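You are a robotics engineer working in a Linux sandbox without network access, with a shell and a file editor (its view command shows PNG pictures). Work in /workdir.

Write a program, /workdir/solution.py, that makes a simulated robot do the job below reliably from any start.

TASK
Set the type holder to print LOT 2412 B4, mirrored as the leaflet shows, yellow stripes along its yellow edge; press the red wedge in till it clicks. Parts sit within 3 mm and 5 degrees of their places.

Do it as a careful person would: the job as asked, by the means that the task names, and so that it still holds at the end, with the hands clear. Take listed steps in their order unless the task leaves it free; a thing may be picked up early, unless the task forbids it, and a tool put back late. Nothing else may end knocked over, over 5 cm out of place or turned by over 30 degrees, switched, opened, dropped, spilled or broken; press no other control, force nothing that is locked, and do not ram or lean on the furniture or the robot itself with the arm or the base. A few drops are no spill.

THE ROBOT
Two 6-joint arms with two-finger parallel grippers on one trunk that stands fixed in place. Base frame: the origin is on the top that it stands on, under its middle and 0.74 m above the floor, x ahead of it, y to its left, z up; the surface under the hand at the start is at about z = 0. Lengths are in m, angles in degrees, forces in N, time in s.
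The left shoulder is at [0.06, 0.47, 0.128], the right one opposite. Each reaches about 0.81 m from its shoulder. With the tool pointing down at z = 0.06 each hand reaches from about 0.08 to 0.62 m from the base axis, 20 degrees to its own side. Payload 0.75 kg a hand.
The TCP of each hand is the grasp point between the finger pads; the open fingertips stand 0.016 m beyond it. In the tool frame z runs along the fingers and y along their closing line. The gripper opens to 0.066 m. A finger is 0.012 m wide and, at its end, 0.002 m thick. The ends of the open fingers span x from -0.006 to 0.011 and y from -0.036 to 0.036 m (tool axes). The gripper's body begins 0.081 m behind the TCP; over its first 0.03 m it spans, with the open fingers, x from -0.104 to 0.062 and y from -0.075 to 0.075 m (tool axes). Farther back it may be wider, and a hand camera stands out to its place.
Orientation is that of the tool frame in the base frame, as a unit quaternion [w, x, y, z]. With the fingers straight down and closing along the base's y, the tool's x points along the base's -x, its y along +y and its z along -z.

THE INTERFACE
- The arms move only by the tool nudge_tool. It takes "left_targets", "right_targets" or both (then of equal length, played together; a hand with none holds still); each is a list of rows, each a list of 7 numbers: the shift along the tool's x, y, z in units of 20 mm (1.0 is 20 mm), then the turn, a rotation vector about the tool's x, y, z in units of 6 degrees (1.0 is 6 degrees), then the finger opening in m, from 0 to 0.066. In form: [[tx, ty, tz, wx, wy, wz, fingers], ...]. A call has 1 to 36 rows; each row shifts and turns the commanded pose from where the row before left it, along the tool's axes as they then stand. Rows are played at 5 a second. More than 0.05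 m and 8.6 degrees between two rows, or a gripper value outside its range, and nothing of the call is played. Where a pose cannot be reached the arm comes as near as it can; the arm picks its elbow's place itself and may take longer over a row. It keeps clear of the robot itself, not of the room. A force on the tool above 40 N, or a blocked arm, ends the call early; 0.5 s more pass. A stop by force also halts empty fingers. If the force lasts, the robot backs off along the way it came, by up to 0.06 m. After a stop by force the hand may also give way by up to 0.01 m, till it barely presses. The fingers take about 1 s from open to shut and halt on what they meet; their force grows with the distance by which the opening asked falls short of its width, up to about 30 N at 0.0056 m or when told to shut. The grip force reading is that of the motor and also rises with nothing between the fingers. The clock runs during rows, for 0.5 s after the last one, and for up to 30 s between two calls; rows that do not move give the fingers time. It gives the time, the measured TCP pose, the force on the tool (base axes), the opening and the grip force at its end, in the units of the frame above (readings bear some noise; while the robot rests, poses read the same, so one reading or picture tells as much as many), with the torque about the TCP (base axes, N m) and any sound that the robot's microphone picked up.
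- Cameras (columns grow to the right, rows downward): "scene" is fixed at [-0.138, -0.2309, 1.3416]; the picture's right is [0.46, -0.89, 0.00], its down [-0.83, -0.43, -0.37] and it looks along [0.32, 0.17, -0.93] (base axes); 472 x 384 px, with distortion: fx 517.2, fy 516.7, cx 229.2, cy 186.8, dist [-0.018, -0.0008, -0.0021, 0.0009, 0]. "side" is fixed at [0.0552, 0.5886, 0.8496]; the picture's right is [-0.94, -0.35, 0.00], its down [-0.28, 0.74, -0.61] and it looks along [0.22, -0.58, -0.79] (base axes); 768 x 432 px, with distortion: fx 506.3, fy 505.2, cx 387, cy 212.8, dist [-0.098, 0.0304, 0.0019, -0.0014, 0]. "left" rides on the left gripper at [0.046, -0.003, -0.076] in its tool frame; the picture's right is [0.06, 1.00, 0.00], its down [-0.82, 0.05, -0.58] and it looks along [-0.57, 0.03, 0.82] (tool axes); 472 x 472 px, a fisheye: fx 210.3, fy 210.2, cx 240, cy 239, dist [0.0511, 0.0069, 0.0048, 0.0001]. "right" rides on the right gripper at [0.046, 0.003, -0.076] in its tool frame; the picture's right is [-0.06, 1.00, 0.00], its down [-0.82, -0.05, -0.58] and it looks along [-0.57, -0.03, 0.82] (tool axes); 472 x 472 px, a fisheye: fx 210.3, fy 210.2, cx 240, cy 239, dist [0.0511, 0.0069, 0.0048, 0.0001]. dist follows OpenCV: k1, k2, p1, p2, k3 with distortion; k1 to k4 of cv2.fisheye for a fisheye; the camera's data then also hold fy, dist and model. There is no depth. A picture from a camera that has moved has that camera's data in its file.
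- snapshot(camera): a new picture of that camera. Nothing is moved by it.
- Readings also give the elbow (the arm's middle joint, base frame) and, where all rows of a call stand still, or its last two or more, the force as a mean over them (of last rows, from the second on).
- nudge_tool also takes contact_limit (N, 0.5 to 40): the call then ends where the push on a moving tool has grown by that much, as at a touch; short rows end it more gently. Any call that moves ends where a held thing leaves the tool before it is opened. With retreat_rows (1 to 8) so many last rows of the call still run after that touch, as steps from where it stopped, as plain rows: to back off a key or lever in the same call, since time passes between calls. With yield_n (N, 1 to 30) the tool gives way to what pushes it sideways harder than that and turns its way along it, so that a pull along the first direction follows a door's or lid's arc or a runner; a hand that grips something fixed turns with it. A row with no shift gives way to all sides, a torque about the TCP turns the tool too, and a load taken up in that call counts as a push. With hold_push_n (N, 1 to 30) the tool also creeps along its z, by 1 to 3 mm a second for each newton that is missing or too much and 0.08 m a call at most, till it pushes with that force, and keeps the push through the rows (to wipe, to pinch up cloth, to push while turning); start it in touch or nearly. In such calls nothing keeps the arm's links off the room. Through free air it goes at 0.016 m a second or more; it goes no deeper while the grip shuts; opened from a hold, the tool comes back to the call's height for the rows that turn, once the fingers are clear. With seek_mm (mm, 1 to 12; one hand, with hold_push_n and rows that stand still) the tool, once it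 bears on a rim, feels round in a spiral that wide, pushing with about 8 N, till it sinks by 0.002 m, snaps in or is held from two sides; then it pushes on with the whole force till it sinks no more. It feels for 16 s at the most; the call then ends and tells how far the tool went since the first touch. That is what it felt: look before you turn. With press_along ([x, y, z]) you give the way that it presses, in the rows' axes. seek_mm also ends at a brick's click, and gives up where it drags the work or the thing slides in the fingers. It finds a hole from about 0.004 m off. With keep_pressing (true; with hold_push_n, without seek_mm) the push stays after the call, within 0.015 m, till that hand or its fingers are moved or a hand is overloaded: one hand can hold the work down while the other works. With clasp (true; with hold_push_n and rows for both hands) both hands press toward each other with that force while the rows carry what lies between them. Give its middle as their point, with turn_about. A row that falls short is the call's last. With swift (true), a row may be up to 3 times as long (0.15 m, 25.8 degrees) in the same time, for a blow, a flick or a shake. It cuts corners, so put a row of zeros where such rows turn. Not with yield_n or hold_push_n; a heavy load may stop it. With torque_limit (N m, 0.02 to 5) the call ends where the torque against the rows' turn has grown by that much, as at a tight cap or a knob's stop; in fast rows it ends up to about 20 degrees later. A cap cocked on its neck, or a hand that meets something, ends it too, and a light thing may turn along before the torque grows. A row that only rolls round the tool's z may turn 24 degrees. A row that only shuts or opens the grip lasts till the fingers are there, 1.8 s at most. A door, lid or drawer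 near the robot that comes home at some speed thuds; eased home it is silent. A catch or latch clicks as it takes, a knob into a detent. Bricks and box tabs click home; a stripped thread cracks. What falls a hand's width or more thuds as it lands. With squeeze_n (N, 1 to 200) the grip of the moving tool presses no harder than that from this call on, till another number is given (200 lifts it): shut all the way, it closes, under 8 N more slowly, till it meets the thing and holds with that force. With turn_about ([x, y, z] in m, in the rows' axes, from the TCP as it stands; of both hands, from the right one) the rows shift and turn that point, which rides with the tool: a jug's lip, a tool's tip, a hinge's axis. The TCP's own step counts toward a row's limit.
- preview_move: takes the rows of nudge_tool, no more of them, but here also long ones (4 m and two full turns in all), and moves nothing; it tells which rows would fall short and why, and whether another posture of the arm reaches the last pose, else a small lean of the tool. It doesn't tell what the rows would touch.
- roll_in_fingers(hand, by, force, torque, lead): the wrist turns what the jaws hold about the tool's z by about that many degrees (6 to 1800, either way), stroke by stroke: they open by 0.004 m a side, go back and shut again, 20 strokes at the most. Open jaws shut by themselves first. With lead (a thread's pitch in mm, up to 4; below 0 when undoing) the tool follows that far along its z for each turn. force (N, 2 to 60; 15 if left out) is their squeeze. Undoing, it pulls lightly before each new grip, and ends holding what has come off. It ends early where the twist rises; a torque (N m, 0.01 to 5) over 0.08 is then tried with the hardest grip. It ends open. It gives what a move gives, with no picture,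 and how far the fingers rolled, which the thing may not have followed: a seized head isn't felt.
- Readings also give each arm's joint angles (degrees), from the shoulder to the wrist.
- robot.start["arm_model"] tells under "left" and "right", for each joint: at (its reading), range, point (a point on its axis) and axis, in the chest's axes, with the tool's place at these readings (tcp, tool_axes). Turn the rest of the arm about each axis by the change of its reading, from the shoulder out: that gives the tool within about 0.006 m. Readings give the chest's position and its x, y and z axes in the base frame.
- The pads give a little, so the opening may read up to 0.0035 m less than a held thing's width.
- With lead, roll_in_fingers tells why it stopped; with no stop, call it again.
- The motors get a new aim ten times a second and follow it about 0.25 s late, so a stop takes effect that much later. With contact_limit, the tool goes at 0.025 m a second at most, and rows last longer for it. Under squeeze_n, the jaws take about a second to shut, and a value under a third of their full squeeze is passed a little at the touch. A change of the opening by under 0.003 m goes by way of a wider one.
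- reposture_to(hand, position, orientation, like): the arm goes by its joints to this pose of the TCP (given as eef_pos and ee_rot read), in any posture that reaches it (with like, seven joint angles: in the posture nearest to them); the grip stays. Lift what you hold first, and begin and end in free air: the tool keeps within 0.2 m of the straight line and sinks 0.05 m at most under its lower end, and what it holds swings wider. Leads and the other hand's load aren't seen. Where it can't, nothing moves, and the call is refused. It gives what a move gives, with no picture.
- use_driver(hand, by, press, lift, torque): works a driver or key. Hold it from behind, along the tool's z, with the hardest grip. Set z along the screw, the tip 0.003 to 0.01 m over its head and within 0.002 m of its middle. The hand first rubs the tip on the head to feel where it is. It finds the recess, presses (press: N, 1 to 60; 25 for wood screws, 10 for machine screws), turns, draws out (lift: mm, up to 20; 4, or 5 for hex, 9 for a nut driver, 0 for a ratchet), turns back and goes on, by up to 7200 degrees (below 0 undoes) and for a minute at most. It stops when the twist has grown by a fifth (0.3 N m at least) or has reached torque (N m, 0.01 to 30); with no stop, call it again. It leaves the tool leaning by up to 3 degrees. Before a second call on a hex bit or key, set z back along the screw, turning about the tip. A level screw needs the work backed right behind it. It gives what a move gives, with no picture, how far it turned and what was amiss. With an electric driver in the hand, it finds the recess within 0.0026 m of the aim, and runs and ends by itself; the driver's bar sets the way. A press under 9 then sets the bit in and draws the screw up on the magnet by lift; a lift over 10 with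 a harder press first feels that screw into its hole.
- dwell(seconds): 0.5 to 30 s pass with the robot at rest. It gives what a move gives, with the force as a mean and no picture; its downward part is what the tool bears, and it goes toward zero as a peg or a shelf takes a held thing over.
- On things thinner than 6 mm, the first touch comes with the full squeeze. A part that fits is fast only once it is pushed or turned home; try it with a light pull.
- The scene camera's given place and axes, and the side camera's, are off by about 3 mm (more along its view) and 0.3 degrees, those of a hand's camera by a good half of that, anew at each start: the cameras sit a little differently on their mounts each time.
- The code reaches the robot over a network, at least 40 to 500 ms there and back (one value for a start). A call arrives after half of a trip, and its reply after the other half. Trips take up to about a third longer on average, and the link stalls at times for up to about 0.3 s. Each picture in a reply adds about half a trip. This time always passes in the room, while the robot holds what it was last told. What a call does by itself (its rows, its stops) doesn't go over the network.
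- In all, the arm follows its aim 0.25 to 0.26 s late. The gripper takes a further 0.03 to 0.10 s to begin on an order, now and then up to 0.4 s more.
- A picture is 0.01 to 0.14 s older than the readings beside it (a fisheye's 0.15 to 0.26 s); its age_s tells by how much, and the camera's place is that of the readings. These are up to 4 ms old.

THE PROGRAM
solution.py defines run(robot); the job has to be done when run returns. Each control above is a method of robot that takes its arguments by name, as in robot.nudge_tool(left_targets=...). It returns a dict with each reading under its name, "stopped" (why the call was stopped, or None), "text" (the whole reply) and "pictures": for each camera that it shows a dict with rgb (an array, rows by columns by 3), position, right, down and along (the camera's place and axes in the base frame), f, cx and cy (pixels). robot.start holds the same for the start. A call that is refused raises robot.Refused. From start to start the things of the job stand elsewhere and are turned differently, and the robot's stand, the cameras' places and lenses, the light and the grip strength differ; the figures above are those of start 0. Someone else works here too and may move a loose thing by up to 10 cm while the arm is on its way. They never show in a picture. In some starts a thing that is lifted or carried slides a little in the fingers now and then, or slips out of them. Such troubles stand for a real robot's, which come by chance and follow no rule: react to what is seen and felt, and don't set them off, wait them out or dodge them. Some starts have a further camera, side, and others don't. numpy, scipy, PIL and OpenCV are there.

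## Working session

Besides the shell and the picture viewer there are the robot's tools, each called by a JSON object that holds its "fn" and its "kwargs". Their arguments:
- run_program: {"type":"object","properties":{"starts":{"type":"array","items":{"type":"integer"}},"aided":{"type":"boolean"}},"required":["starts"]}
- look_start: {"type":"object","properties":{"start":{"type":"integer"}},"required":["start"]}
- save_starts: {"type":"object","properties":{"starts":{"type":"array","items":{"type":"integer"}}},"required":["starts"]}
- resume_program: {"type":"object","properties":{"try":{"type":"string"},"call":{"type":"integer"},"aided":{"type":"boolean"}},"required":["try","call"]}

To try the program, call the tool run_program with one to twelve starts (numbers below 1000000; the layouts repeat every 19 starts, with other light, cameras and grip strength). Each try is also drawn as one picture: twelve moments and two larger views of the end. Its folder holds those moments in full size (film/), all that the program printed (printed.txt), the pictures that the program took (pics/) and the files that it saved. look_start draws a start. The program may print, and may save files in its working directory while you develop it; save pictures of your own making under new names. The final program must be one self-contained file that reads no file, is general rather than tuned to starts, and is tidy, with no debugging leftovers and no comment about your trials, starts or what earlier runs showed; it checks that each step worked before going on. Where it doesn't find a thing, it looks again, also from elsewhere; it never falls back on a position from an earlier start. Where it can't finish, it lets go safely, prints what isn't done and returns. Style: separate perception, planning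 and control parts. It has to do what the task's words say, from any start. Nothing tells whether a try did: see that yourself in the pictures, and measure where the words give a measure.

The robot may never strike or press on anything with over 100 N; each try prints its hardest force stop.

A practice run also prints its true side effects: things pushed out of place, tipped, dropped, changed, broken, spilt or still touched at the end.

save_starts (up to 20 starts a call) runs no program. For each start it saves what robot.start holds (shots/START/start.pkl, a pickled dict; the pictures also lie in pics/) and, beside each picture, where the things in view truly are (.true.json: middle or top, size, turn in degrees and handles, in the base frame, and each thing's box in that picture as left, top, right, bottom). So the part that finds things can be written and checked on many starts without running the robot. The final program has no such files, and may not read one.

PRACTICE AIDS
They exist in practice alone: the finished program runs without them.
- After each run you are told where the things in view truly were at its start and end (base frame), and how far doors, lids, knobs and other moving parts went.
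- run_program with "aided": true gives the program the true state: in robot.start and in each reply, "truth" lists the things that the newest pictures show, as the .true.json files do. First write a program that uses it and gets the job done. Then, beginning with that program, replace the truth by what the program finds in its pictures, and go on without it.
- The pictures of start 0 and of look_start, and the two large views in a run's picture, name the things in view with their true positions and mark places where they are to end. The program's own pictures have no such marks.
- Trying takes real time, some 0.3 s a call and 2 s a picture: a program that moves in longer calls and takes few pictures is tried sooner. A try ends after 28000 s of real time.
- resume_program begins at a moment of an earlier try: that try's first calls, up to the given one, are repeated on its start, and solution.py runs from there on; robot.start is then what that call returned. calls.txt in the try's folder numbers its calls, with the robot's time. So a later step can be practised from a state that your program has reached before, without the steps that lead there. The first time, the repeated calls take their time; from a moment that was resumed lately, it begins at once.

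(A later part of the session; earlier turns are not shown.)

```bash
cd /workdir && cat src/a_geom.py src/b_arm.py src/c_looks.py
```

```text
import copy
import itertools
import math
import re
from dataclasses import dataclass, field, replace

import cv2
import numpy as np
from scipy.spatial.transform import Rotation

MM = 1e-3
DEG = np.pi / 180
X, Y, Z = np.eye(3)
IDENTITY = np.eye(4)


# ---------------------------------------------------------------- geometry

def turn(vector):
    """Rotation matrix of a rotation vector."""
    return cv2.Rodrigues(np.asarray(vector, float))[0]


def turn_vector(matrix):
    """Rotation vector of a rotation matrix."""
    (a, b, c), (d, e, f), (g, h, i) = matrix.tolist()
    sine, cosine = math.hypot(h - f, c - g, d - b) / 2, (a + e + i - 1) / 2
    if cosine < -0.9:
        return Rotation.from_matrix(matrix).as_rotvec()
    return np.array([h - f, c - g, d - b]) * (math.atan2(sine, cosine) / max(2 * sine, 1e-12))


def frame(rotation=None, position=(0, 0, 0)):
    pose = IDENTITY.copy()
    if rotation is not None:
        pose[:3, :3] = rotation
    pose[:3, 3] = position
    return pose


def flat_frame(x, y, z, yaw):
    return frame(turn(Z * yaw), (x, y, z))


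def inverse(pose):
    return frame(pose[:3, :3].T, -pose[:3, :3].T @ pose[:3, 3])


def apply(pose, points):
    return np.asarray(points) @ pose[:3, :3].T + pose[:3, 3]


def stepped(pose, step):
    """The pose shifted (first three numbers) and turned (last three) in its own axes."""
    return pose @ frame(turn(step[3:]), step[:3])


def difference(a, b):
    """The step that leads from pose a to pose b."""
    d = inverse(a) @ b
    return np.concatenate([d[:3, 3], turn_vector(d[:3, :3])])


def moved(pose, shift):
    """The pose shifted in the outer axes."""
    return frame(pose[:3, :3], pose[:3, 3] + shift)


def skew(v):
    return np.array([[0, -v[2], v[1]], [v[2], 0, -v[0]], [-v[1], v[0], 0]])


def step_map(pose):
    """Matrix that turns a step of a frame into the step of `pose`, which rides on it."""
    matrix = np.zeros((6, 6))
    matrix[:3, :3] = matrix[3:, 3:] = pose[:3, :3].T
    matrix[:3, 3:] = -pose[:3, :3].T @ skew(pose[:3, 3])
    return matrix


def wrap(angle):
    return (angle + np.pi) % (2 * np.pi) - np.pi


def heading(vector):
    return np.arctan2(vector[1], vector[0])


def unit(vector):
    return vector / np.maximum(np.linalg.norm(vector, axis=-1, keepdims=True), 1e-12)


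def apart(a, b):
    """Level distance between two poses."""
    return math.hypot(a[0, 3] - b[0, 3], a[1, 3] - b[1, 3])


def spread(shift, angle):
    """Covariance of a step, from its deviations in mm and degrees."""
    return np.diag(np.r_[np.ones(3) * shift * MM, np.ones(3) * angle * DEG] ** 2)


@dataclass
class Box:
    pose: np.ndarray
    half: np.ndarray

    def holds(self, points, margin=0.0):
        return (np.abs(apply(inverse(self.pose), points)) <= self.half + margin).all(-1)

    def hides(self, eye, points, margin=0.0):
        """Whether the lines from the eye to the points pass through the box."""
        back = inverse(self.pose)
        start = apply(back, eye)
        way = apply(back, points) - start
        way[np.abs(way) < 1e-9] = 1e-9
        reach = np.sign(way) * (self.half + margin)
        enter, leave = ((-reach - start) / way).max(-1), ((reach - start) / way).min(-1)
        return (enter < leave) & (enter < 1) & (leave > 0)

    def corners(self):
        return apply(self.pose, np.array(list(itertools.product((-1, 1), repeat=3))) * self.half)

    def placed(self, pose):
        return Box(pose @ self.pose, self.half)


def span(low, high):
    """The box between two corners, given in mm."""
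    low, high = np.array(low) * MM, np.array(high) * MM
    return Box(frame(None, (low + high) / 2), np.abs(high - low) / 2)


def column(x, y, radius, top):
    """Boxes that together fill an upright eight-sided column, given in mm."""
    slab = span((-radius, -0.42 * radius, 0), (radius, 0.42 * radius, top))
    return [slab.placed(flat_frame(x * MM, y * MM, 0, k * np.pi / 4)) for k in range(4)]


def gaps(first, second):
    """Widest gap along any separating axis, between each box of one list and each of another."""
    a, b = np.array([box.pose for box in first])[:, None], np.array([box.pose for box in second])[None]
    own, other = np.broadcast_arrays(a[..., :3, :3].swapaxes(-1, -2), b[..., :3, :3].swapaxes(-1, -2))
    crossed = np.cross(own[..., :, None, :], other[..., None, :, :]).reshape(len(first), len(second), 9, 3)
    axes = np.concatenate([own, other, unit(crossed)], 2)
    extent = np.abs(axes @ own.swapaxes(-1, -2)) @ np.array([box.half for box in first])[:, None, :, None] \
        + np.abs(axes @ other.swapaxes(-1, -2)) @ np.array([box.half for box in second])[None, :, :, None]
    gap = np.abs(axes @ (a - b)[..., :3, 3:]) - extent
    return np.where(extent > 1e-6, gap, -np.inf).max((2, 3))


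# ---------------------------------------------------------------- arm model

PAD = np.array([3.5, 0, 12]) * MM


class Kinematics:
    """An arm's nominal chain, and the errors by which the real arm departs from it.

    The errors are six joint offsets, a step of the arm's foot and a step of the hand camera on its mount.
    `mend` corrects what they left unexplained in the newest picture.
    """

    ERROR_SPREAD = np.r_[[2.5 * DEG] * 6, [6 * MM] * 3, [1 * DEG] * 3, [2 * MM] * 3, [0.25 * DEG] * 3]
    UPPER_ARM, FOREARM, HAND, ELBOW_CRANK = 0.306, 0.3, 0.2, 11.3 * DEG

    def __init__(self, start, hand):
        model, chest, used = start["arm_model"][hand], np.array(start["chest position"]), [0, 1, 3, 4, 5, 6]
        self.home = np.radians(model["at"])[used]
        self.limits = np.radians(model["range"])[used]
        self.points = np.array(model["point"])[used] + chest
        self.axes = unit(np.array(model["axis"])[used])
        self.shoulder = self.points[1]
        self.tool = frame(Rotation.from_matrix(np.array(model["tool_axes"]).T).as_matrix(), model["tcp"] + chest)
        self.mount = inverse(self.tool) @ camera_frame(start["pictures"][hand])
        self.errors, self.mend = np.zeros(18), IDENTITY

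    def chain(self, joints):
        """The nominal tool pose, and a point and an axis for each joint."""
        link, points, axes = np.eye(4), [], []
        for point, axis, angle in zip(self.points, self.axes, joints - self.home):
            points.append(apply(link, point))
            axes.append(link[:3, :3] @ axis)
            rotation = turn(axis * angle)
            link = link @ frame(rotation, point - rotation @ point)
        return link @ self.tool, np.array(points), np.array(axes)

    def nominal(self, joints):
        return self.chain(joints)[0]

    def jacobian(self, joints):
        """Shift and turn of the tool in base axes for each joint."""
        pose, points, axes = self.chain(joints)
        return np.vstack([np.cross(axes, pose[:3, 3] - points).T, axes.T])

    def nominal_joints(self, pose, joints):
        """The joint angles near the given ones for a nominal tool pose, or None."""
        joints = np.array(joints, float)
        for _ in range(25):
            now, points, axes = self.chain(joints)
            miss = np.r_[pose[:3, 3] - now[:3, 3], self.HAND * turn_vector(pose[:3, :3] @ now[:3, :3].T)]
            if np.linalg.norm(miss) < 1e-5:
                return joints
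            slope = np.vstack([np.cross(axes, now[:3, 3] - points).T, self.HAND * axes.T])
            step = np.linalg.solve(slope.T @ slope + 1e-6 * np.eye(6), slope.T @ miss)
            joints += step * min(1, 0.4 / np.abs(step).max())
        return None

    def foot(self):
        rotation = turn(self.errors[9:12])
        return frame(rotation, self.points[0] - rotation @ self.points[0] + self.errors[6:9])

    def camera_mount(self):
        return stepped(self.mount, self.errors[12:])

    def pose(self, joints):
        """Where the tool truly is at these joint readings."""
        return self.mend @ self.foot() @ self.nominal(joints + self.errors[:6])

    def elbow(self, joints):
        return apply(self.foot(), self.chain(joints + self.errors[:6])[1][2])

    def camera(self, joints):
        """Where the camera truly is, and the step that each error gives it."""
        tool, points, axes = self.chain(joints + self.errors[:6])
        camera = tool @ self.camera_mount()
        pivots, axes = np.vstack([points, [self.points[0]] * 3]), np.vstack([axes, np.eye(3)])
        turns = np.hstack([np.cross(axes, camera[:3, 3] - pivots) @ camera[:3, :3], axes @ camera[:3, :3]])
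        shifts = np.hstack([camera[:3, :3], np.zeros((3, 3))])
        return self.foot() @ camera, np.vstack([turns[:6], shifts, turns[6:], np.eye(6)]).T

    def joints_for(self, pose):
        """The joint readings at which the tool truly has this pose, elbow up, or None."""
        pose = inverse(self.mend @ self.foot()) @ pose
        wrist = apply(pose, -self.HAND * Z) - self.shoulder
        span = np.linalg.norm(wrist)
        if not 0.12 < span < 0.597:
            return None
        a, b, sign = self.UPPER_ARM, self.FOREARM, self.axes[0, 2]
        lean = np.arctan2(np.hypot(*wrist[:2]), wrist[2]) - np.arccos((a * a + span * span - b * b) / (2 * a * span))
        bend = np.pi - np.arccos((a * a + b * b - span * span) / (2 * a * b))
        roll = wrap(heading(wrist) - heading(pose[:3, 1]) + np.pi / 2)
        seed = [sign * heading(wrist), lean - self.ELBOW_CRANK, bend + self.ELBOW_CRANK, 0, np.pi - lean - bend, sign * roll]
        joints = self.nominal_joints(pose, seed)
        if joints is None:
            return None
        joints = wrap(joints - self.errors[:6])
        inside = (joints > self.limits[:, 0] + 4 * DEG) & (joints < self.limits[:, 1] - 4 * DEG)
        return joints if inside.all() and joints[4] > 12 * DEG else None


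def camera_frame(picture):
    axes = np.array([picture["right"], picture["down"], picture["along"]]).T
    return frame(Rotation.from_matrix(axes).as_matrix(), picture["position"])


# ---------------------------------------------------------------- perception: what the things look like

DARK, YELLOW, RED, LIGHT, ANY, UNSEEN = range(6)
TINTS = np.array([[-0.3, -0.5, -0.2], [0.5, 0.5, -1.0], [1.0, -1.0, 0.0]], np.float32)

GLYPHS = "LOTB1243578"
LETTERING = ("""
.+#+.......... .....+##++.... .++++++++++++. +####+++++.... .....+##+..... ....++##++.... ..............
+###+......... ...########... +############+ ###########+.. ...+#####..... ...########... .......####+..
+###+......... ..##########.. +############+ ############+. ..#######..... ..##########.. ......#####+..
+###+......... .+####++####+. .++++####+++.. ####....+###+. .+#######..... .+####++####+. .....+#####+..
+###+......... .###+....+###. .....+###..... ####.....####. .###+####..... .####....####. .....######+..
+###+......... +###......###+ .....####..... ####.....###+. .+...####..... .++++....####. ....#######+..
####+......... +###......+### .....+###..... ####....+###+. .....####..... ........+###+. ...+###.###+..
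####+......... ###+......+### .....+###..... ###########+.. .....####..... ........####+. ...###..###+..
####+......... ###+.......### .....+###..... ###########+.. .....####..... .......####+.. ..+##+..###+..
####+......... ###+.......### .....+###..... ############+. .....####..... ......#####... .+###...###+..
####+......... ###+......+### .....+###..... ####.....+###. .....####..... ....+#####.... .###....###+..
####+......... +##+......+##+ .....+###..... ####......###+ .....####..... ...+####+..... +###...+###+..
####+......... +###......###+ .....+###..... ####......#### .....####..... ..+####+...... +############+
#####......... .###+....+###. .....+###..... ####......###+ .....####..... ..####+....... +############+
+#####+++++#+. .+####++####+. .....+###..... ####+++++####+ ....+####..... .+####+++++++. .++++++#####+.
+############# ..#########+.. .....+###..... ############+. .###########+. .############. ........###...
+############# ...+######+... .....+###..... ###########+.. .############. .############. ........###...
.++++++++++++. .....+#++..... ......+++..... ++++++++++.... .+##########+. .+########+++. ........+#+...
""", """
.....++++..... ..+++++++++... .+##########+. ....++##++....
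...########... .+##########.. .############. ..+########+..
..##########.. .+#########+.. .############. ..##########..
.+####++####+. .+###+........ ....+++++###+. .+###+..+###+.
.+###...+###+. .####......... ........+###.. .+###....###+.
.........###+. .####......... ........###+.. .+###....###+.
........####.. .########+.... .......####... ..###+..+###..
......+####+.. .##########... ......+###+... ..+########+..
.....######... .###########.. ......####.... ...########...
.....######+.. .+###+.+####+. .....+###+.... ..##########..
......++####.. .........####. .....####..... .+###...+####.
.........####. .........####. ....+###+..... .###+....+###.
..++.....####. .........####. ....+###...... .###+....+###.
.####....####. .###+...+####. ....####...... .####....####.
.#####++####+. .#####++####+. ....####...... .#####++#####.
..##########.. .+#########+.. ...+####...... ..##########..
...########+.. ..+#######+... ...+###+...... ...########...
....++##++.... ....+++++..... ....+++....... .....++++.....
""")
FACES = np.concatenate([
    np.array([[[".+#".index(c) / 2 for c in word[::-1]] for word in line.split()] for line in block.strip().split("\n")])
    for block in LETTERING], axis=1).transpose(0, 2, 1)
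FACE_CELL = 1.5 * MM
FACE_YAWS = np.arange(36) * 10 * DEG


def turned_faces():
    """For each yaw, on a square of cells: each glyph's lightness, then the stripe's yellowness; and the face's cells."""
    stripe = np.pad(np.ones((4, 14, 1)), ((22, 0), (0, 0), (0, 0)))
    layers = np.dstack([np.pad(FACES, ((2, 6), (0, 0), (0, 0))) + 0.8 * stripe, stripe])
    layers = np.dstack([cv2.GaussianBlur(layers, (0, 0), 1.3), np.ones((26, 14))]).astype(np.float32)
    x, y = np.meshgrid(*[np.arange(-10, 11) * FACE_CELL / MM] * 2)
    patterns, covers = [], []
    for cos, sin in zip(np.cos(FACE_YAWS), np.sin(FACE_YAWS)):
        cells = cv2.remap(layers, np.float32(6.5 + cos * x + sin * y), np.float32(12.7 + sin * x - cos * y), cv2.INTER_NEAREST)
        cells = cells.reshape(x.size, -1).T
        cells, cover = cells[:-1], cells[-1]
        cells = (cells - cells.sum(1, keepdims=True) / cover.sum()) * cover
        patterns.append(unit(cells))
        covers.append(cover)
    return np.array(patterns), np.array(covers)


FACE_PATTERNS, FACE_COVERS = turned_faces()


class Form:
    """A box in one way of resting, with sample points on its edges. Its frame lies in the middle of its foot."""

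    def __init__(self, kind, rest, size, outline, crease=UNSEEN, pitch=5 * MM, grazed=0.04):
        self.kind, self.rest, self.size, self.pitch, self.grazed = kind, rest, np.array(size) * MM, pitch, grazed
        self.middle, self.directed, self.rows = Z * self.size[2] / 2, False, []
        halves = np.diag(self.size / 2)
        self.add_face(2 * self.middle, halves[0], halves[1], Z, outline, crease)
        for axis, sign in itertools.product((0, 1), (-1, 1)):
            self.add_face(self.middle + sign * halves[axis], halves[1 - axis], halves[2], sign * unit(halves[axis]), outline, UNSEEN)

    def add_face(self, middle, first, second, normal, outline, crease, marking=False):
        for out, along in (first, second), (-first, second), (second, first), (-second, first):
            length = 2 * np.linalg.norm(along)
            count = max(2, round(length / self.pitch))
            for share in ((np.arange(count) + 0.5) / count * 2 - 1) * max(0.3, 1 - 2 * MM / length):
                beyond = normal if marking else unit(out)
                self.rows.append((middle + out + share * along, unit(along), unit(out), normal, beyond, outline, crease, marking))
        self.tabulate()

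    def tabulate(self):
        self.points, self.along, self.out, self.normal, self.beyond, self.outline, self.crease, self.marking = map(np.array, zip(*self.rows))

    def handled(self, height, sections):
        """Adds a dark round handle along y, from the radius at each of some places."""
        for (y, radius), angle, side in itertools.product(sections, np.arange(-8, 9) * 20 * DEG, (-10 * DEG, 10 * DEG)):
            out, own, other = (turn(Y * (angle + more)) @ Z for more in (0, side, -side))
            self.rows.append(((Y * y + Z * height + out * radius) * MM, Y, out, own, other, DARK, UNSEEN, False))
        self.tabulate()
        return self

    def marked(self, y, size, tint):
        """Adds a rectangle on the top. A marking off the middle tells the form's two ends apart."""
        self.add_face(2 * self.middle + Y * y * MM, X * size[0] / 2 * MM, Y * size[1] / 2 * MM, Z, tint, tint, True)
        self.directed |= y != 0
        return self

    def only_along(self, axis):
        """The form with none but the edges that run along an axis."""
        form = copy.copy(self)
        form.rows = [row for row in self.rows if abs(row[1] @ axis) > 0.5]
        form.tabulate()
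        return form

    def edges_from(self, eye):
        """The samples that show from this point, and the tint by which each stands out. A grazed face mirrors the ground."""
        sight = unit(eye - self.points)
        own, other = (sight * self.normal).sum(1), (sight * self.beyond).sum(1)
        tint = np.where(other < 0.04, self.outline, self.crease)
        index = np.nonzero((own > self.grazed) & (tint != UNSEEN))[0]
        return index, tint[index]

    def box(self, pose):
        return Box(pose @ frame(None, self.middle), self.size / 2)


def resting_sizes(size):
    """A piece standing, on its side and on its end. In the last two its top faces along the form's x."""
    across, along, up = size
    return [("upright", size), ("side", (up, along, across)), ("end", (up, across, along))]


TYPE_SIZE = (15.6, 27.6, 20.4)
FORMS = {
    "type": [Form("type", "upright", TYPE_SIZE, DARK)]
    + [Form("type", rest, size, DARK, ANY, grazed=0.45) for rest, size in resting_sizes(TYPE_SIZE)[1:] + [("down", TYPE_SIZE)]],
    "space": [Form("space", rest, size, ANY, ANY) for rest, size in resting_sizes((9.4, 27.2, 17.8))],
    "wedge": [Form("wedge", rest, size, RED) for rest, size in resting_sizes((15.4, 27.4, 24.4))],
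}
STRIPE_Y = -11.1
FORMS["type"][0].marked(STRIPE_Y, (14.5, 4.1), YELLOW)
HOLDER = Form("holder", "upright", (205.4, 52.4, 21.8), ANY, ANY, 9 * MM).marked(-21.4, (182, 5.1), YELLOW).marked(0, (182.6, 29.6), DARK)
HOLDER.handled(10.4, [(33, 3.6), (40, 3.6), (56, 7.5), (65, 7.7), (74, 7.9), (83, 8.15), (92, 8.4)])
HOLDER_SIDES, HOLDER_ENDS = HOLDER.only_along(X), HOLDER.only_along(Y)
FLOOR, RIM = 14 * MM, 22 * MM


def upright_form(label):
    return FORMS.get(label, FORMS["type"])[0]


LEAFLET_FACE = frame(turn(X * 60 * DEG))
LEAFLET_PRINT = np.float32([[".-+#".index(c) for c in line] for line in """
.---------+--..--.-------...
.----..-----..---.----.-....
........--...------.......-.
.....-.....-.........--.....
..-..+...----++...------....
.-++++--.----++-..----+++-..
..+++++#--------..-----+++..
....------...--...-...-----.
-...------.......--.....---.
.....+..........-.........-.
.---+#-....------....-++.--.
.--+++++-..--++++--..++++++-
.----++++..-++++++-..++++++-
.....-----...---------------
-.......+-....+.....-.--....
........----..+.......--....
....--..--##+#++--....--....
....+++++-++#####+-++++++++.
....-++++-..---+++.+#++++++.
----------------------------
""".split()])
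```

```bash
cd /workdir && cat src/g_world.py src/h_plan.py
```

```text
# ---------------------------------------------------------------- perception: the state of the table

ROW = ["L", "O", "T", "space", "2", "4", "1", "2", "space", "B", "4", "wedge"]
WIDTHS = np.array([10 if label == "space" else 16 for label in ROW]) * MM
SLOTS = 91 * MM - np.cumsum(WIDTHS) + WIDTHS / 2

POLE = [span((-20, -20, 0), (20, 20, 900))] + column(0, 0, 45, 60)
ARM_FEET = [box for y in (-470, 470) for box in column(60, y, 98, 20) + [span((8, y - 52, 0), (112, y + 52, 170))]]
WALL = span((695, -900, 0), (900, 900, 900))
CORNERS = [span((x, 290 * side, 0), (900, 900 * side, top)) for x, top in ((565, 90), (600, 140)) for side in (-1, 1)]
GROUND = np.array([(x, y, 0.01) for x in np.arange(0, 0.57, 0.02) for y in np.arange(-0.56, 0.57, 0.02)])


@dataclass(eq=False)
class Load:
    """A piece in the fingers. `seen` is its pose to the hand's camera."""
    thing: Thing
    seen: np.ndarray
    visible: bool = False


class World:
    """What the pictures tell of the table, the holder and the row that stands in it."""

    def __init__(self, start, models):
        self.calibration = Calibration(models)
        scene = start["pictures"]["scene"]
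        self.leaflet_score, self.leaflet = find_leaflet([View(scene, camera_frame(scene))], flat_frame(0.47, 0, 0, -90 * DEG), 0.12, (37, 9))
        self.holder, self.pieces, self.trays, self.views = None, [], [], []
        self.row, self.traces = [], {}
        self.unseen = np.ones(len(GROUND))

    def fixtures(self):
        return leaflet_boxes(self.leaflet @ frame(None, -8 * MM * Y)) + POLE + ARM_FEET + [WALL]

    def covered(self, points):
        """Whether the points lie under the leaflet, whose print can pass for pieces."""
        return span((-212, 0, -50), (212, 400, 50)).placed(self.leaflet).holds(points)

    def contents(self):
        return list(zip(ROW, self.row))

    def holder_boxes(self):
        return [] if self.holder is None else holder_boxes(self.holder.latest) + row_boxes(self.holder.latest, self.contents())

    def entry(self, gap):
        """Where along the channel the next piece would stand, a gap away from the row."""
        return SLOTS[len(self.row)] - gap + min(0, self.row[-1] - SLOTS[len(self.row) - 1] if self.row else 0)

    def add_to_row(self, x):
        """Notes a new piece, which has pushed the others along."""
        self.row.append(x)
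        shortfall = np.minimum(np.array(self.row) - SLOTS[:len(self.row)], 0)
        self.row = list(SLOTS[:len(self.row)] + np.maximum.accumulate(shortfall[::-1])[::-1])

    def labelled(self, label):
        return [thing for thing in self.pieces if thing.label == label]

    def missing(self):
        wanted = ROW[len(self.row):]
        return [label for k, label in enumerate(wanted) if wanted[:k + 1].count(label) > len(self.labelled(label))]

    def suspect(self, point):
        """Marks the ground round a point as the first to be searched, the nearer the sooner."""
        distance = np.linalg.norm((GROUND - point)[:, :2], axis=1)
        self.unseen = np.where(distance < 0.14, 10 + 100 * (distance < 0.04), np.minimum(self.unseen, 1))

    def forget(self, thing):
        self.pieces.remove(thing)
        self.traces[thing.label] = thing.latest[:3, 3]

    def loosen_holder(self):
        """Allows for the holder having shifted a little."""
        pose = self.holder.latest
        self.holder = Thing(HOLDER, pose, pose, np.array([3 * MM, 3 * MM, 0.05 * MM, 2 * DEG]), pose)

    def take_in(self, model, joints, width, load, picture):
        """Adds a hand camera's picture to the map and the calibration, and returns it as a view."""
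        look = Look(model, joints)
        view = View(picture, look.camera(), self.calibration.doubt(look))
        if load is not None:
            sighting = find_load(view, load.thing.form, load.seen, model.camera_mount(), self.holder_boxes()[:1])
            load.visible = sighting is not None
            load.seen = inverse(view.pose) @ sighting.pose if sighting else load.seen
            view.load = load.thing.form.box(load.seen)
        view.screens = [box for box in self.fixtures() if box.holds(view.eye, 0.4)]
        view.fingers = finger_outline(model.camera_mount(), width)
        pairs = []
        for note in self.note_holder, self.note_pieces:
            pairs += note(look, view)
            if len(pairs) > len(look.ties):
                self.adjust(look, view, pairs)
        model.mend = view.pose @ inverse(model.camera(joints)[0])
        self.note_ground(view)
        return view

    def adjust(self, look, view, pairs):
        """Corrects the view's pose and the things' places by the sightings paired with them."""
        for thing, sighting in pairs[len(look.ties):]:
            self.calibration.tie(look, thing, sighting)
        self.calibration.solve(2 if view.doubt[1] < 0.5 * DEG else 4)
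        view.pose, view.doubt = look.camera(), self.calibration.doubt(look)
        for thing in filter(None, self.pieces + [self.holder]):
            thing.latest = thing.pose
        for thing, sighting in pairs:
            thing.latest = levelled(sighting, view.pose, thing.pose)

    def note_holder(self, look, view):
        holder, shown = self.holder, 0
        if holder is not None and holder.misses == 0:
            points = apply(holder.latest, HOLDER.points)
            shown = np.mean(view.shows(points) & (np.linalg.norm(points - view.eye, axis=1) < 0.4))
            if shown < 0.15:
                return []
        sighting = find_holder(view, holder and holder.latest, self.contents())
        if sighting is None or holder is None or not self.calibration.agrees(look, holder, sighting):
            if sighting is None or not sighting.marked or sighting.shown < 0.3:
                if shown > 0.45:
                    holder.misses += 1
                return []
            self.holder = holder = Thing.at(sighting, 0, 0.05 * MM)
            holder.misses = 3
        whole = view.shows(apply(sighting.pose, HOLDER.points)).mean() > 0.7
        holder.misses, holder.view = 0 if whole else max(holder.misses - 1, 0), view
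        return [(holder, sighting)]

    def note_pieces(self, look, view):
        screens = self.holder_boxes()
        plain = [thing for thing in self.pieces if plainly_shown(view, thing.box, screens)]
        tracked = [track(view, thing.form, thing.latest, screens) for thing in self.pieces
                   if np.linalg.norm(thing.latest[:3, 3] - view.eye) < SIGHT and view.shows(thing.box.corners()).mean() > 0.6]
        pairs = []
        for sighting in find_pieces(view, screens, list(filter(None, tracked))):
            thing = min(self.pieces, key=lambda thing: apart(thing.latest, sighting.pose), default=None)
            if thing is None or apart(thing.latest, sighting.pose) > 0.016 + view.doubt[0]:
                thing = None
            elif thing in dict(pairs):
                continue
            elif not self.same(look, thing, sighting):
                telling = thing in plain or sighting.faced > thing.faced and sighting.form is thing.form
                if not telling and sighting.merit / sighting.distance < 0.8 * thing.clarity:
                    continue
                self.pieces.remove(thing)
                thing = None
            if thing is None:
                thing = Thing.at(sighting, 2 * MM, 2.5 * MM)
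                self.pieces.append(thing)
            thing.note(sighting, view)
            pairs.append((thing, sighting))
        for thing in plain:
            if thing.view is not view and thing in self.pieces:
                thing.misses += 1 + (np.linalg.norm(thing.latest[:3, 3] - view.eye) < 0.19)
                if thing.misses > 1:
                    self.forget(thing)
        return pairs

    def same(self, look, thing, sighting):
        """Whether a sighting shows this thing as it stood. Turns the sighting round to match where its ends look alike."""
        if sighting.form is not thing.form:
            return False
        if not sighting.form.directed and not sighting.faced and sighting.pose[:3, 0] @ thing.latest[:3, 0] < 0:
            sighting.turn_round()
        return sighting.pose[:3, 0] @ thing.latest[:3, 0] > 0.9 and self.calibration.agrees(look, thing, sighting)

    def note_ground(self, view):
        rays = GROUND - view.eye
        distance = np.linalg.norm(rays, axis=1)
        framed = np.all([view.frames(GROUND + 0.02 * way) for way in (X, -X, Y, -Y)], 0)
        self.unseen[framed & view.shows(GROUND) & (distance < 0.31) & (-rays[:, 2] > 0.78 * distance)] = 0
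        self.unseen[self.covered(GROUND) | np.any([box.holds(GROUND, 5 * MM) for box in self.fixtures()], 0)] = 0
        self.views = self.views[-24:] + [view]

    def note_furniture(self):
        """Finds the trays and the leaflet in the pictures so far, from their corrected poses."""
        views = [view for view in self.views if view.doubt[1] < 0.6 * DEG]
        if views:
            self.trays = find_trays(views, self.holder_boxes())
            for view in views:
                view.screens = POLE
            score, pose = find_leaflet(views, self.leaflet, *((0.02, (13, 5)) if self.leaflet_score > 0.3 else (0.12, (37, 9))))
            if score > 0.3:
                self.leaflet_score, self.leaflet = score, pose
                self.pieces = [thing for thing in self.pieces if not self.covered(thing.latest[:3, 3])]

    def read_row(self, view):
        """Updates the places of the row's pieces. Tells for each whether it stands right, or None if it does not show."""
        holder = self.holder.latest
        boxes, verdicts = row_boxes(holder, self.contents()), []
        for index, (label, x) in enumerate(self.contents()):
            screens = boxes[:index] + boxes[index + 1:]
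            verdict, shift = check_slot(view, label, holder @ frame(None, (x, 0, FLOOR)), screens)
            self.row[index] = x + shift
            verdicts.append(verdict)
        return verdicts


# ---------------------------------------------------------------- planning

DOWN = np.diag([-1.0, 1.0, -1.0])
TRAVEL = 0.085
SIDE_GAP = 4 * MM
SPARES = 14 * MM, 8 * MM
TABLE_TOP = span((-300, -900, -100), (900, 900, 0))
HAND_BODY = [span((-108, -79, -115), (66, 79, -77)), span((-139, -39, -165), (-60, 39, -107)),
             span((-58, -58, -240), (58, 58, -111)), span((22, -24, -100), (74, 24, -66))]
FINGER = [((-1.5, 0, 12), (9, 4, 15.5)), ((-3.5, 0, 7), (10, 6.5, 12)), ((-7, 0, -2), (11, 10.5, 7)),
          ((-13, 0, -18), (13, 18, -2)), ((-21, 0, -40), (16, 28, -18)), ((-32, 0, -81), (22, 43, -40))]


def hand_boxes(opening):
    aside = Y * opening / 2 / MM
    return HAND_BODY + [span((low + aside) * (1, side, 1), (high + aside) * (1, side, 1)) for low, high in FINGER for side in (-1, 1)]


def raised(pose):
    return moved(pose, Z * max(TRAVEL - pose[2, 3], 0))


@dataclass
class Grip:
    """The tool's pose in a piece's frame, the finger opening before it shuts, and how awkward it is.

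    With a `swing` the fingers come at the piece askew, and turn it square as they shut.
    """
    tool: np.ndarray
    width: float
    opening: float
    cost: float
    swing: float = 0.0

    def on(self, pose):
        return pose @ flat_frame(0, 0, 0, self.swing) @ self.tool


def grip_on(form, yaw, pitch, aside=0.0, spare=SPARES[0], swing=0.0):
    """A grip from above, closing along the form's y at yaw 0. A positive pitch leans the hand along the turned x."""
    tips = {"type": 11, "space": 10, "wedge": 14}[form.kind] * MM if form.rest == "upright" else max(3.5 * MM, form.size[2] / 2 - 4 * MM)
    pad = aside + Z * (tips + 3.5 * MM * np.cos(pitch) + 5 * MM * abs(np.sin(pitch)))
    rotation = turn(Z * yaw) @ turn(Y * pitch) @ DOWN
    width, askew = (np.abs(turn(Z * angle) @ rotation[:, 1]) @ form.size + 0.4 * MM for angle in (0, swing))
    cost = abs(pitch) / (12 * DEG) + (spare < 12 * MM) + abs(swing) / (10 * DEG)
    squares = abs(swing) < np.arccos(width / np.linalg.norm(form.size[:2] + 0.4 * MM)) - 12 * DEG
    return Grip(frame(rotation, pad - rotation @ PAD), width, askew + spare, cost if squares else np.inf, swing)


@dataclass
class Transfer:
    """One pick and place. `goal` is the piece's pose on the table, or with `slotted` its turn in the holder."""
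    model: Kinematics
    thing: Thing
    grip: Grip
    goal: np.ndarray
    slotted: bool
    cost: float


def cheapest(options, cost=lambda option: option.cost):
    best = min(options, key=cost, default=None)
    return best if best is not None and cost(best) < np.inf else None


class Planner:
    """Chooses grips, places, viewpoints and routes that keep the arm clear of everything known."""

    def __init__(self, world, permits):
        """`permits` holds for each arm's model a test of whether the robot would follow a list of joint angles."""
        self.world, self.models, self.permits, self.failures = world, list(permits), permits, []

    def obstacles(self, without=None, holder=True):
        rims = [Box(tray.pose @ frame(None, sign * axis * (tray.half - 3 * MM)), np.where(axis, 4 * MM, tray.half))
                for tray in self.world.trays for axis in (X, Y) for sign in (-1, 1)]
        pieces = [thing.box for thing in self.world.pieces if thing is not without]
        fixtures = [Box(box.pose, box.half + 4 * MM) for box in self.world.fixtures()]
        return [TABLE_TOP] + fixtures + rims + pieces + (self.world.holder_boxes() if holder else [])

    @staticmethod
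    def clearance(model, joints, boxes, obstacles):
        """The least gap between the obstacles and the forearm or the boxes that ride on the tool."""
        pose = model.pose(joints)
        elbow, wrist = model.elbow(joints), apply(pose, -model.HAND * Z)
        along = unit(wrist - elbow)
        level = unit(np.cross(Z, along))
        forearm = Box(frame(np.array([along, level, np.cross(along, level)]).T, (elbow + wrist) / 2), np.array([0.15, 0.04, 0.04]))
        return gaps([box.placed(pose) for box in boxes] + [forearm], obstacles).min()

    def misgiving(self, model, *postures):
        """The cost of postures near which this arm has failed before."""
        return 4 * sum(failed is model and np.abs(postures - joints).max(1).min() < 8 * DEG for failed, joints in self.failures)

    @staticmethod
    def tucked(model, joints):
        """The arm drawn in over the table, with its first and last joints left as they are."""
        drawn_in = model.joints_for(frame(DOWN, model.shoulder * (1, 1, 0) + (0.29, 0, 0.12)))
        return np.r_[joints[0], drawn_in[1:5], joints[5]]

    def stance(self, model, pose, opening, obstacles):
        """The cost of going straight down to a tool pose; infinite where that cannot be done."""
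        high = model.joints_for(raised(pose))
        low = None if high is None else model.joints_for(pose)
        if low is None or np.abs(high - low).max() > 35 * DEG:
            return np.inf
        boxes = hand_boxes(opening)
        gap = self.clearance(model, low, boxes, obstacles)
        if gap < 1 * MM:
            return np.inf
        if pose[0, 3] < 0.3 and self.clearance(model, low, boxes, POLE + ARM_FEET) < 0.028:
            if not self.permits[model]([self.tucked(model, high), high, low + 0.06 * (low - high)]):
                return np.inf
        intrusion = max(0, -self.clearance(model, low, boxes, CORNERS)) if pose[0, 3] > 0.4 else 0
        stretch = np.linalg.norm(apply(raised(pose), -model.HAND * Z) - model.shoulder)
        tight = max(0, 6 - gap / MM) / 2 + intrusion / (4 * MM)
        return tight + max(0, stretch - 0.575) / 0.012 + 2 * (abs(low[5]) > 163 * DEG) + self.misgiving(model, low, high)

    def slot_pose(self, x, y=0.0, z=FLOOR):
        return self.world.holder.latest @ frame(None, (x, y, z))

    def slot_grips(self, form):
        """The ways of holding a piece in which an arm can set it into the next slot: (cost, model, grip, turn)."""
        obstacles, options = self.obstacles(holder=False), []
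        for model, yaw, pitch in itertools.product(self.models, (0, np.pi), np.radians([0, -12, 12, -24, 24])):
            grip = grip_on(form, yaw, pitch, -2 * MM * X * (form.kind == "space"))
            cost = max(self.stance(model, self.slot_pose(self.world.entry(gap)) @ grip.tool, grip.opening, obstacles) for gap in (0, SIDE_GAP))
            for turned in (IDENTITY, flat_frame(0, 0, 0, np.pi))[:2 - form.directed] if cost < np.inf else ():
                held = replace(grip, tool=turned @ grip.tool)
                options.append((cost + grip.cost + 0.7 * (yaw == 0), model, held, turned))
        return sorted(options, key=lambda option: option[0])

    def direct(self, thing, pose, slot_grips):
        """The best way to take an upright piece from a pose straight to its slot, or None."""
        obstacles, best = self.obstacles(thing), None
        for cost, model, grip, turned in slot_grips:
            for narrowing in (0, 6 * MM) if best is None or cost < best.cost else ():
                total = cost + narrowing / (4 * MM) + self.stance(model, pose @ grip.tool, grip.opening - narrowing, obstacles)
                if total < (np.inf if best is None else best.cost):
                    best = Transfer(model, thing, replace(grip, opening=grip.opening - narrowing), turned, True, total)
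        return best

    def picks(self, thing, pose, grips):
        """Those of the grips in which an arm can pick a piece up, best first: (cost, model, grip)."""
        obstacles = self.obstacles(thing)
        options = [(grip.cost + self.stance(model, grip.on(pose), grip.opening, obstacles), model, grip)
                   for model in self.models for grip in grips if grip.cost < np.inf]
        return sorted((option for option in options if option[0] < np.inf), key=lambda option: option[0])

    def any_picks(self, thing):
        """The picks from all four sides; in a tight corner also those that come askew and take the piece by its near part."""
        form, yaws = thing.form, np.arange(4) * np.pi / 2
        square = itertools.product(yaws, np.radians([0, -12, 12, -24, 24, -34, 34, 44]), SPARES)
        picks = self.picks(thing, thing.latest, [grip_on(form, yaw, pitch, 0, spare) for yaw, pitch, spare in square])
        if not picks or picks[0][0] > 7:
            askew = itertools.product(yaws, np.radians([0, 20, 34, 44, 54]), np.radians([-45, -30, -15, 0, 15, 30, 45]))
            grips = [grip_on(form, yaw, pitch, 0.2 * form.size * turn(Z * yaw)[:, 0], 9 * MM, swing) for yaw, pitch, swing in askew]
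            picks = sorted(picks + self.picks(thing, thing.latest, grips), key=lambda option: option[0])
        return picks

    def free_spots(self, thing, near):
        """Places on the bare table with room round them, the nearest to a point first."""
        spots = np.array([(x, y, 0) for x in np.arange(0.1, 0.46, 0.02) for y in np.arange(-0.4, 0.41, 0.02)])
        spots = spots[(np.hypot(spots[:, 0], spots[:, 1]) > 0.15) & (np.hypot(spots[:, 0] - 0.06, np.abs(spots[:, 1]) - 0.47) > 0.2)]
        discs = [Box(frame(None, spot + 0.015 * Z), np.array([0.02, 0.02, 0.005])) for spot in spots]
        room = gaps(discs, self.obstacles(thing)[1:] + [Box(tray.pose, tray.half + 0.02 * Z) for tray in self.world.trays]).min(1)
        cost = np.linalg.norm((spots - near)[:, :2], axis=1) + 4 * np.maximum(0.035 - room, 0)
        cost += 0.15 * np.array([self.world.unseen[np.linalg.norm((GROUND - spot)[:, :2], axis=1) < 0.03].max() > 0 for spot in spots])
        chosen = []
        for index in np.argsort(cost):
            if room[index] > 0.012 and all(np.linalg.norm(spots[index] - spot) > 0.035 for spot in chosen):
                chosen.append(spots[index])
        return chosen[:40]

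    def set_down(self, thing, picks, near, sequel, tilt=IDENTITY):
        """The best way to put a piece on the table, tilted so, where the cost `sequel(pose)` of what follows is finite."""
        obstacles, best = self.obstacles(thing), None
        tilt = moved(tilt, -apply(tilt, thing.form.middle) * (1, 1, 0))
        tilt = moved(tilt, -Z * thing.form.box(tilt).corners()[:, 2].min())
        for rank, spot in enumerate(self.free_spots(thing, near) if picks else ()):
            if best is not None and (rank > 5 or best.cost < picks[0][0] + 0.3 * rank + 1):
                break
            for yaw in np.arange(12) * 30 * DEG:
                pose = flat_frame(*spot, yaw)
                ways = [Transfer(model, thing, grip, pose @ tilt, False, cost + self.stance(model, pose @ tilt @ grip.tool, grip.opening, obstacles))
                        for cost, model, grip in picks[:3]]
                way = cheapest(ways)
                if way is not None and (best is None or way.cost + 0.3 * rank < best.cost):
                    way.cost += 0.3 * rank + sequel(pose)
                    best = cheapest(filter(None, [best, way]))
        return best

    def rolls(self, thing, pose):
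        """The picks from which a lying piece can be tipped onto its next face, with the hand leaning to its top."""
        ways = itertools.product((0, np.pi), np.radians([45, 34]), SPARES)
        return self.picks(thing, pose, [grip_on(thing.form, yaw, pitch * np.cos(yaw), 0, spare) for yaw, pitch, spare in ways])

    def next_transfer(self, thing):
        """The next pick and place that brings a piece nearer to its slot, or None."""
        form, pose = thing.form, thing.latest
        slot_grips = self.slot_grips(FORMS[form.kind][0])
        if not slot_grips:
            return None
        middle = np.array([0.27, 0.08 * np.sign(slot_grips[0][1].shoulder[1]), 0])

        def slot_cost(spot):
            transfer = self.direct(thing, spot, slot_grips[:6])
            return np.inf if transfer is None else transfer.cost

        def roll_cost(spot):
            return min((cost for cost, _, _ in self.rolls(thing, spot)), default=np.inf)

        if form.rest == "upright":
            options, sequel = [self.direct(thing, pose, slot_grips)], slot_cost
        else:
            options, sequel = [], roll_cost
            for cost, model, grip in self.rolls(thing, pose):
                for angle in (79, 68) if not any(options) else ():
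                    near = (pose[:3, 3] + model.shoulder * (1, 1, 0) + 0.35 * unit(middle - model.shoulder * (1, 1, 0))) / 2
                    options.append(self.set_down(thing, [(cost + (79 - angle) / 5, model, grip)], near, lambda spot: 0, frame(turn(-Y * angle * DEG))))
        best = cheapest(filter(None, options))
        if best is None or best.cost > (4.5 if form.rest == "upright" else 9):
            relay = self.set_down(thing, self.any_picks(thing), middle, sequel)
            if relay is not None and (best is None or relay.cost + 2.5 < best.cost):
                return relay
        return best

    def viewpoint(self, models, point, aim, appeal=lambda camera: 0, boxes=hand_boxes(0.066)):
        """The model and joints that put a point at `aim` in the tool frame, from a side not yet looked from; or None."""
        obstacles, options = self.obstacles() + CORNERS, []
        for model, yaw, lean in itertools.product(models, np.arange(12) * 30 * DEG, np.radians([0, 14, 28])):
            rotation = turn(unit(np.cross(point - model.shoulder, Z)) * lean) @ turn(Z * yaw) @ DOWN
            pose = frame(rotation, point - rotation @ aim)
            joints = model.joints_for(pose) if pose[2, 3] > TRAVEL - 0.01 else None
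            if joints is not None:
                camera = pose @ model.mount
                steps = np.array([difference(view.pose, camera) for view in self.world.views] + [np.ones(6)])
                familiar = np.exp(-((steps / np.repeat([0.08, 50 * DEG], 3)) ** 2).sum(1)).sum()
                options.append((2 * familiar + lean + 0.25 * abs(joints[5]) + self.misgiving(model, joints) - appeal(camera), model, joints))
        for _, model, joints in sorted(options, key=lambda option: option[0]):
            if self.clearance(model, joints, boxes, obstacles) > 0.02:
                return model, joints
        return None

    def search_view(self, model, wanted):
        """Joints from which most of the wanted ground (weights) shows, and the point aimed at. The joints may be None."""
        weights = np.exp(-((GROUND[:, None] - GROUND[wanted > 0]) ** 2).sum(-1) / 0.12 ** 2) @ wanted[wanted > 0]
        point = GROUND[np.argmax(weights * (wanted > 0))]

        def coverage(camera):
            x, y, z = apply(model.mount @ inverse(camera), GROUND).T - model.mount[:3, 3:]
            return 3 * wanted[(np.abs(x) < 0.4 * z) & (np.abs(y) < 0.75 * z)].sum() / weights.max()

        choice = self.viewpoint([model], point, np.array([0.046, 0, 0.15]), coverage)
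        return choice and choice[1], point

    def parking(self, model):
        return model.joints_for(frame(DOWN, model.shoulder * (1, 1, 0) + (0.27, 0, 0.17)))

    def route(self, model, start, goal, boxes):
        """Joint angles to pass through on the way to a goal, or None. A detour backs away, swings over and comes in."""
        obstacles = self.obstacles() + CORNERS
        least = min(self.clearance(model, joints, boxes, obstacles) for joints in (start, goal)) - 2 * MM

        def free(a, b):
            shares = sorted(np.linspace(0, 1, int(np.abs(b - a).max() / (4 * DEG)) + 2), key=lambda share: abs(share - 0.5))
            return all(self.clearance(model, a + (b - a) * share, boxes, obstacles) >= min(margin, least) for share in shares)

        def exits(joints):
            shifts = [turn(Z * angle) @ (reach, 0, 0.02) for angle in np.arange(6) * 60 * DEG for reach in (0.07, 0.14)]
            stops = [self.tucked(model, joints)] + [model.joints_for(moved(model.pose(joints), shift)) for shift in shifts]
            return [joints] + [stop for stop in stops if stop is not None and abs(stop[5] - joints[5]) < 1 and free(joints, stop)]

        for margin in 12 * MM, 6 * MM:
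            if free(start, goal):
                return [goal]
            ways = [np.array([start, first, last, goal]) for first, last in itertools.product(exits(start), exits(goal))]
            for way in sorted(ways, key=lambda way: np.abs(np.diff(way[:, :3], axis=0)).sum()):
                if free(way[1], way[2]):
                    return [stop for before, stop in zip(way, way[1:]) if (stop != before).any()]
        return None
```

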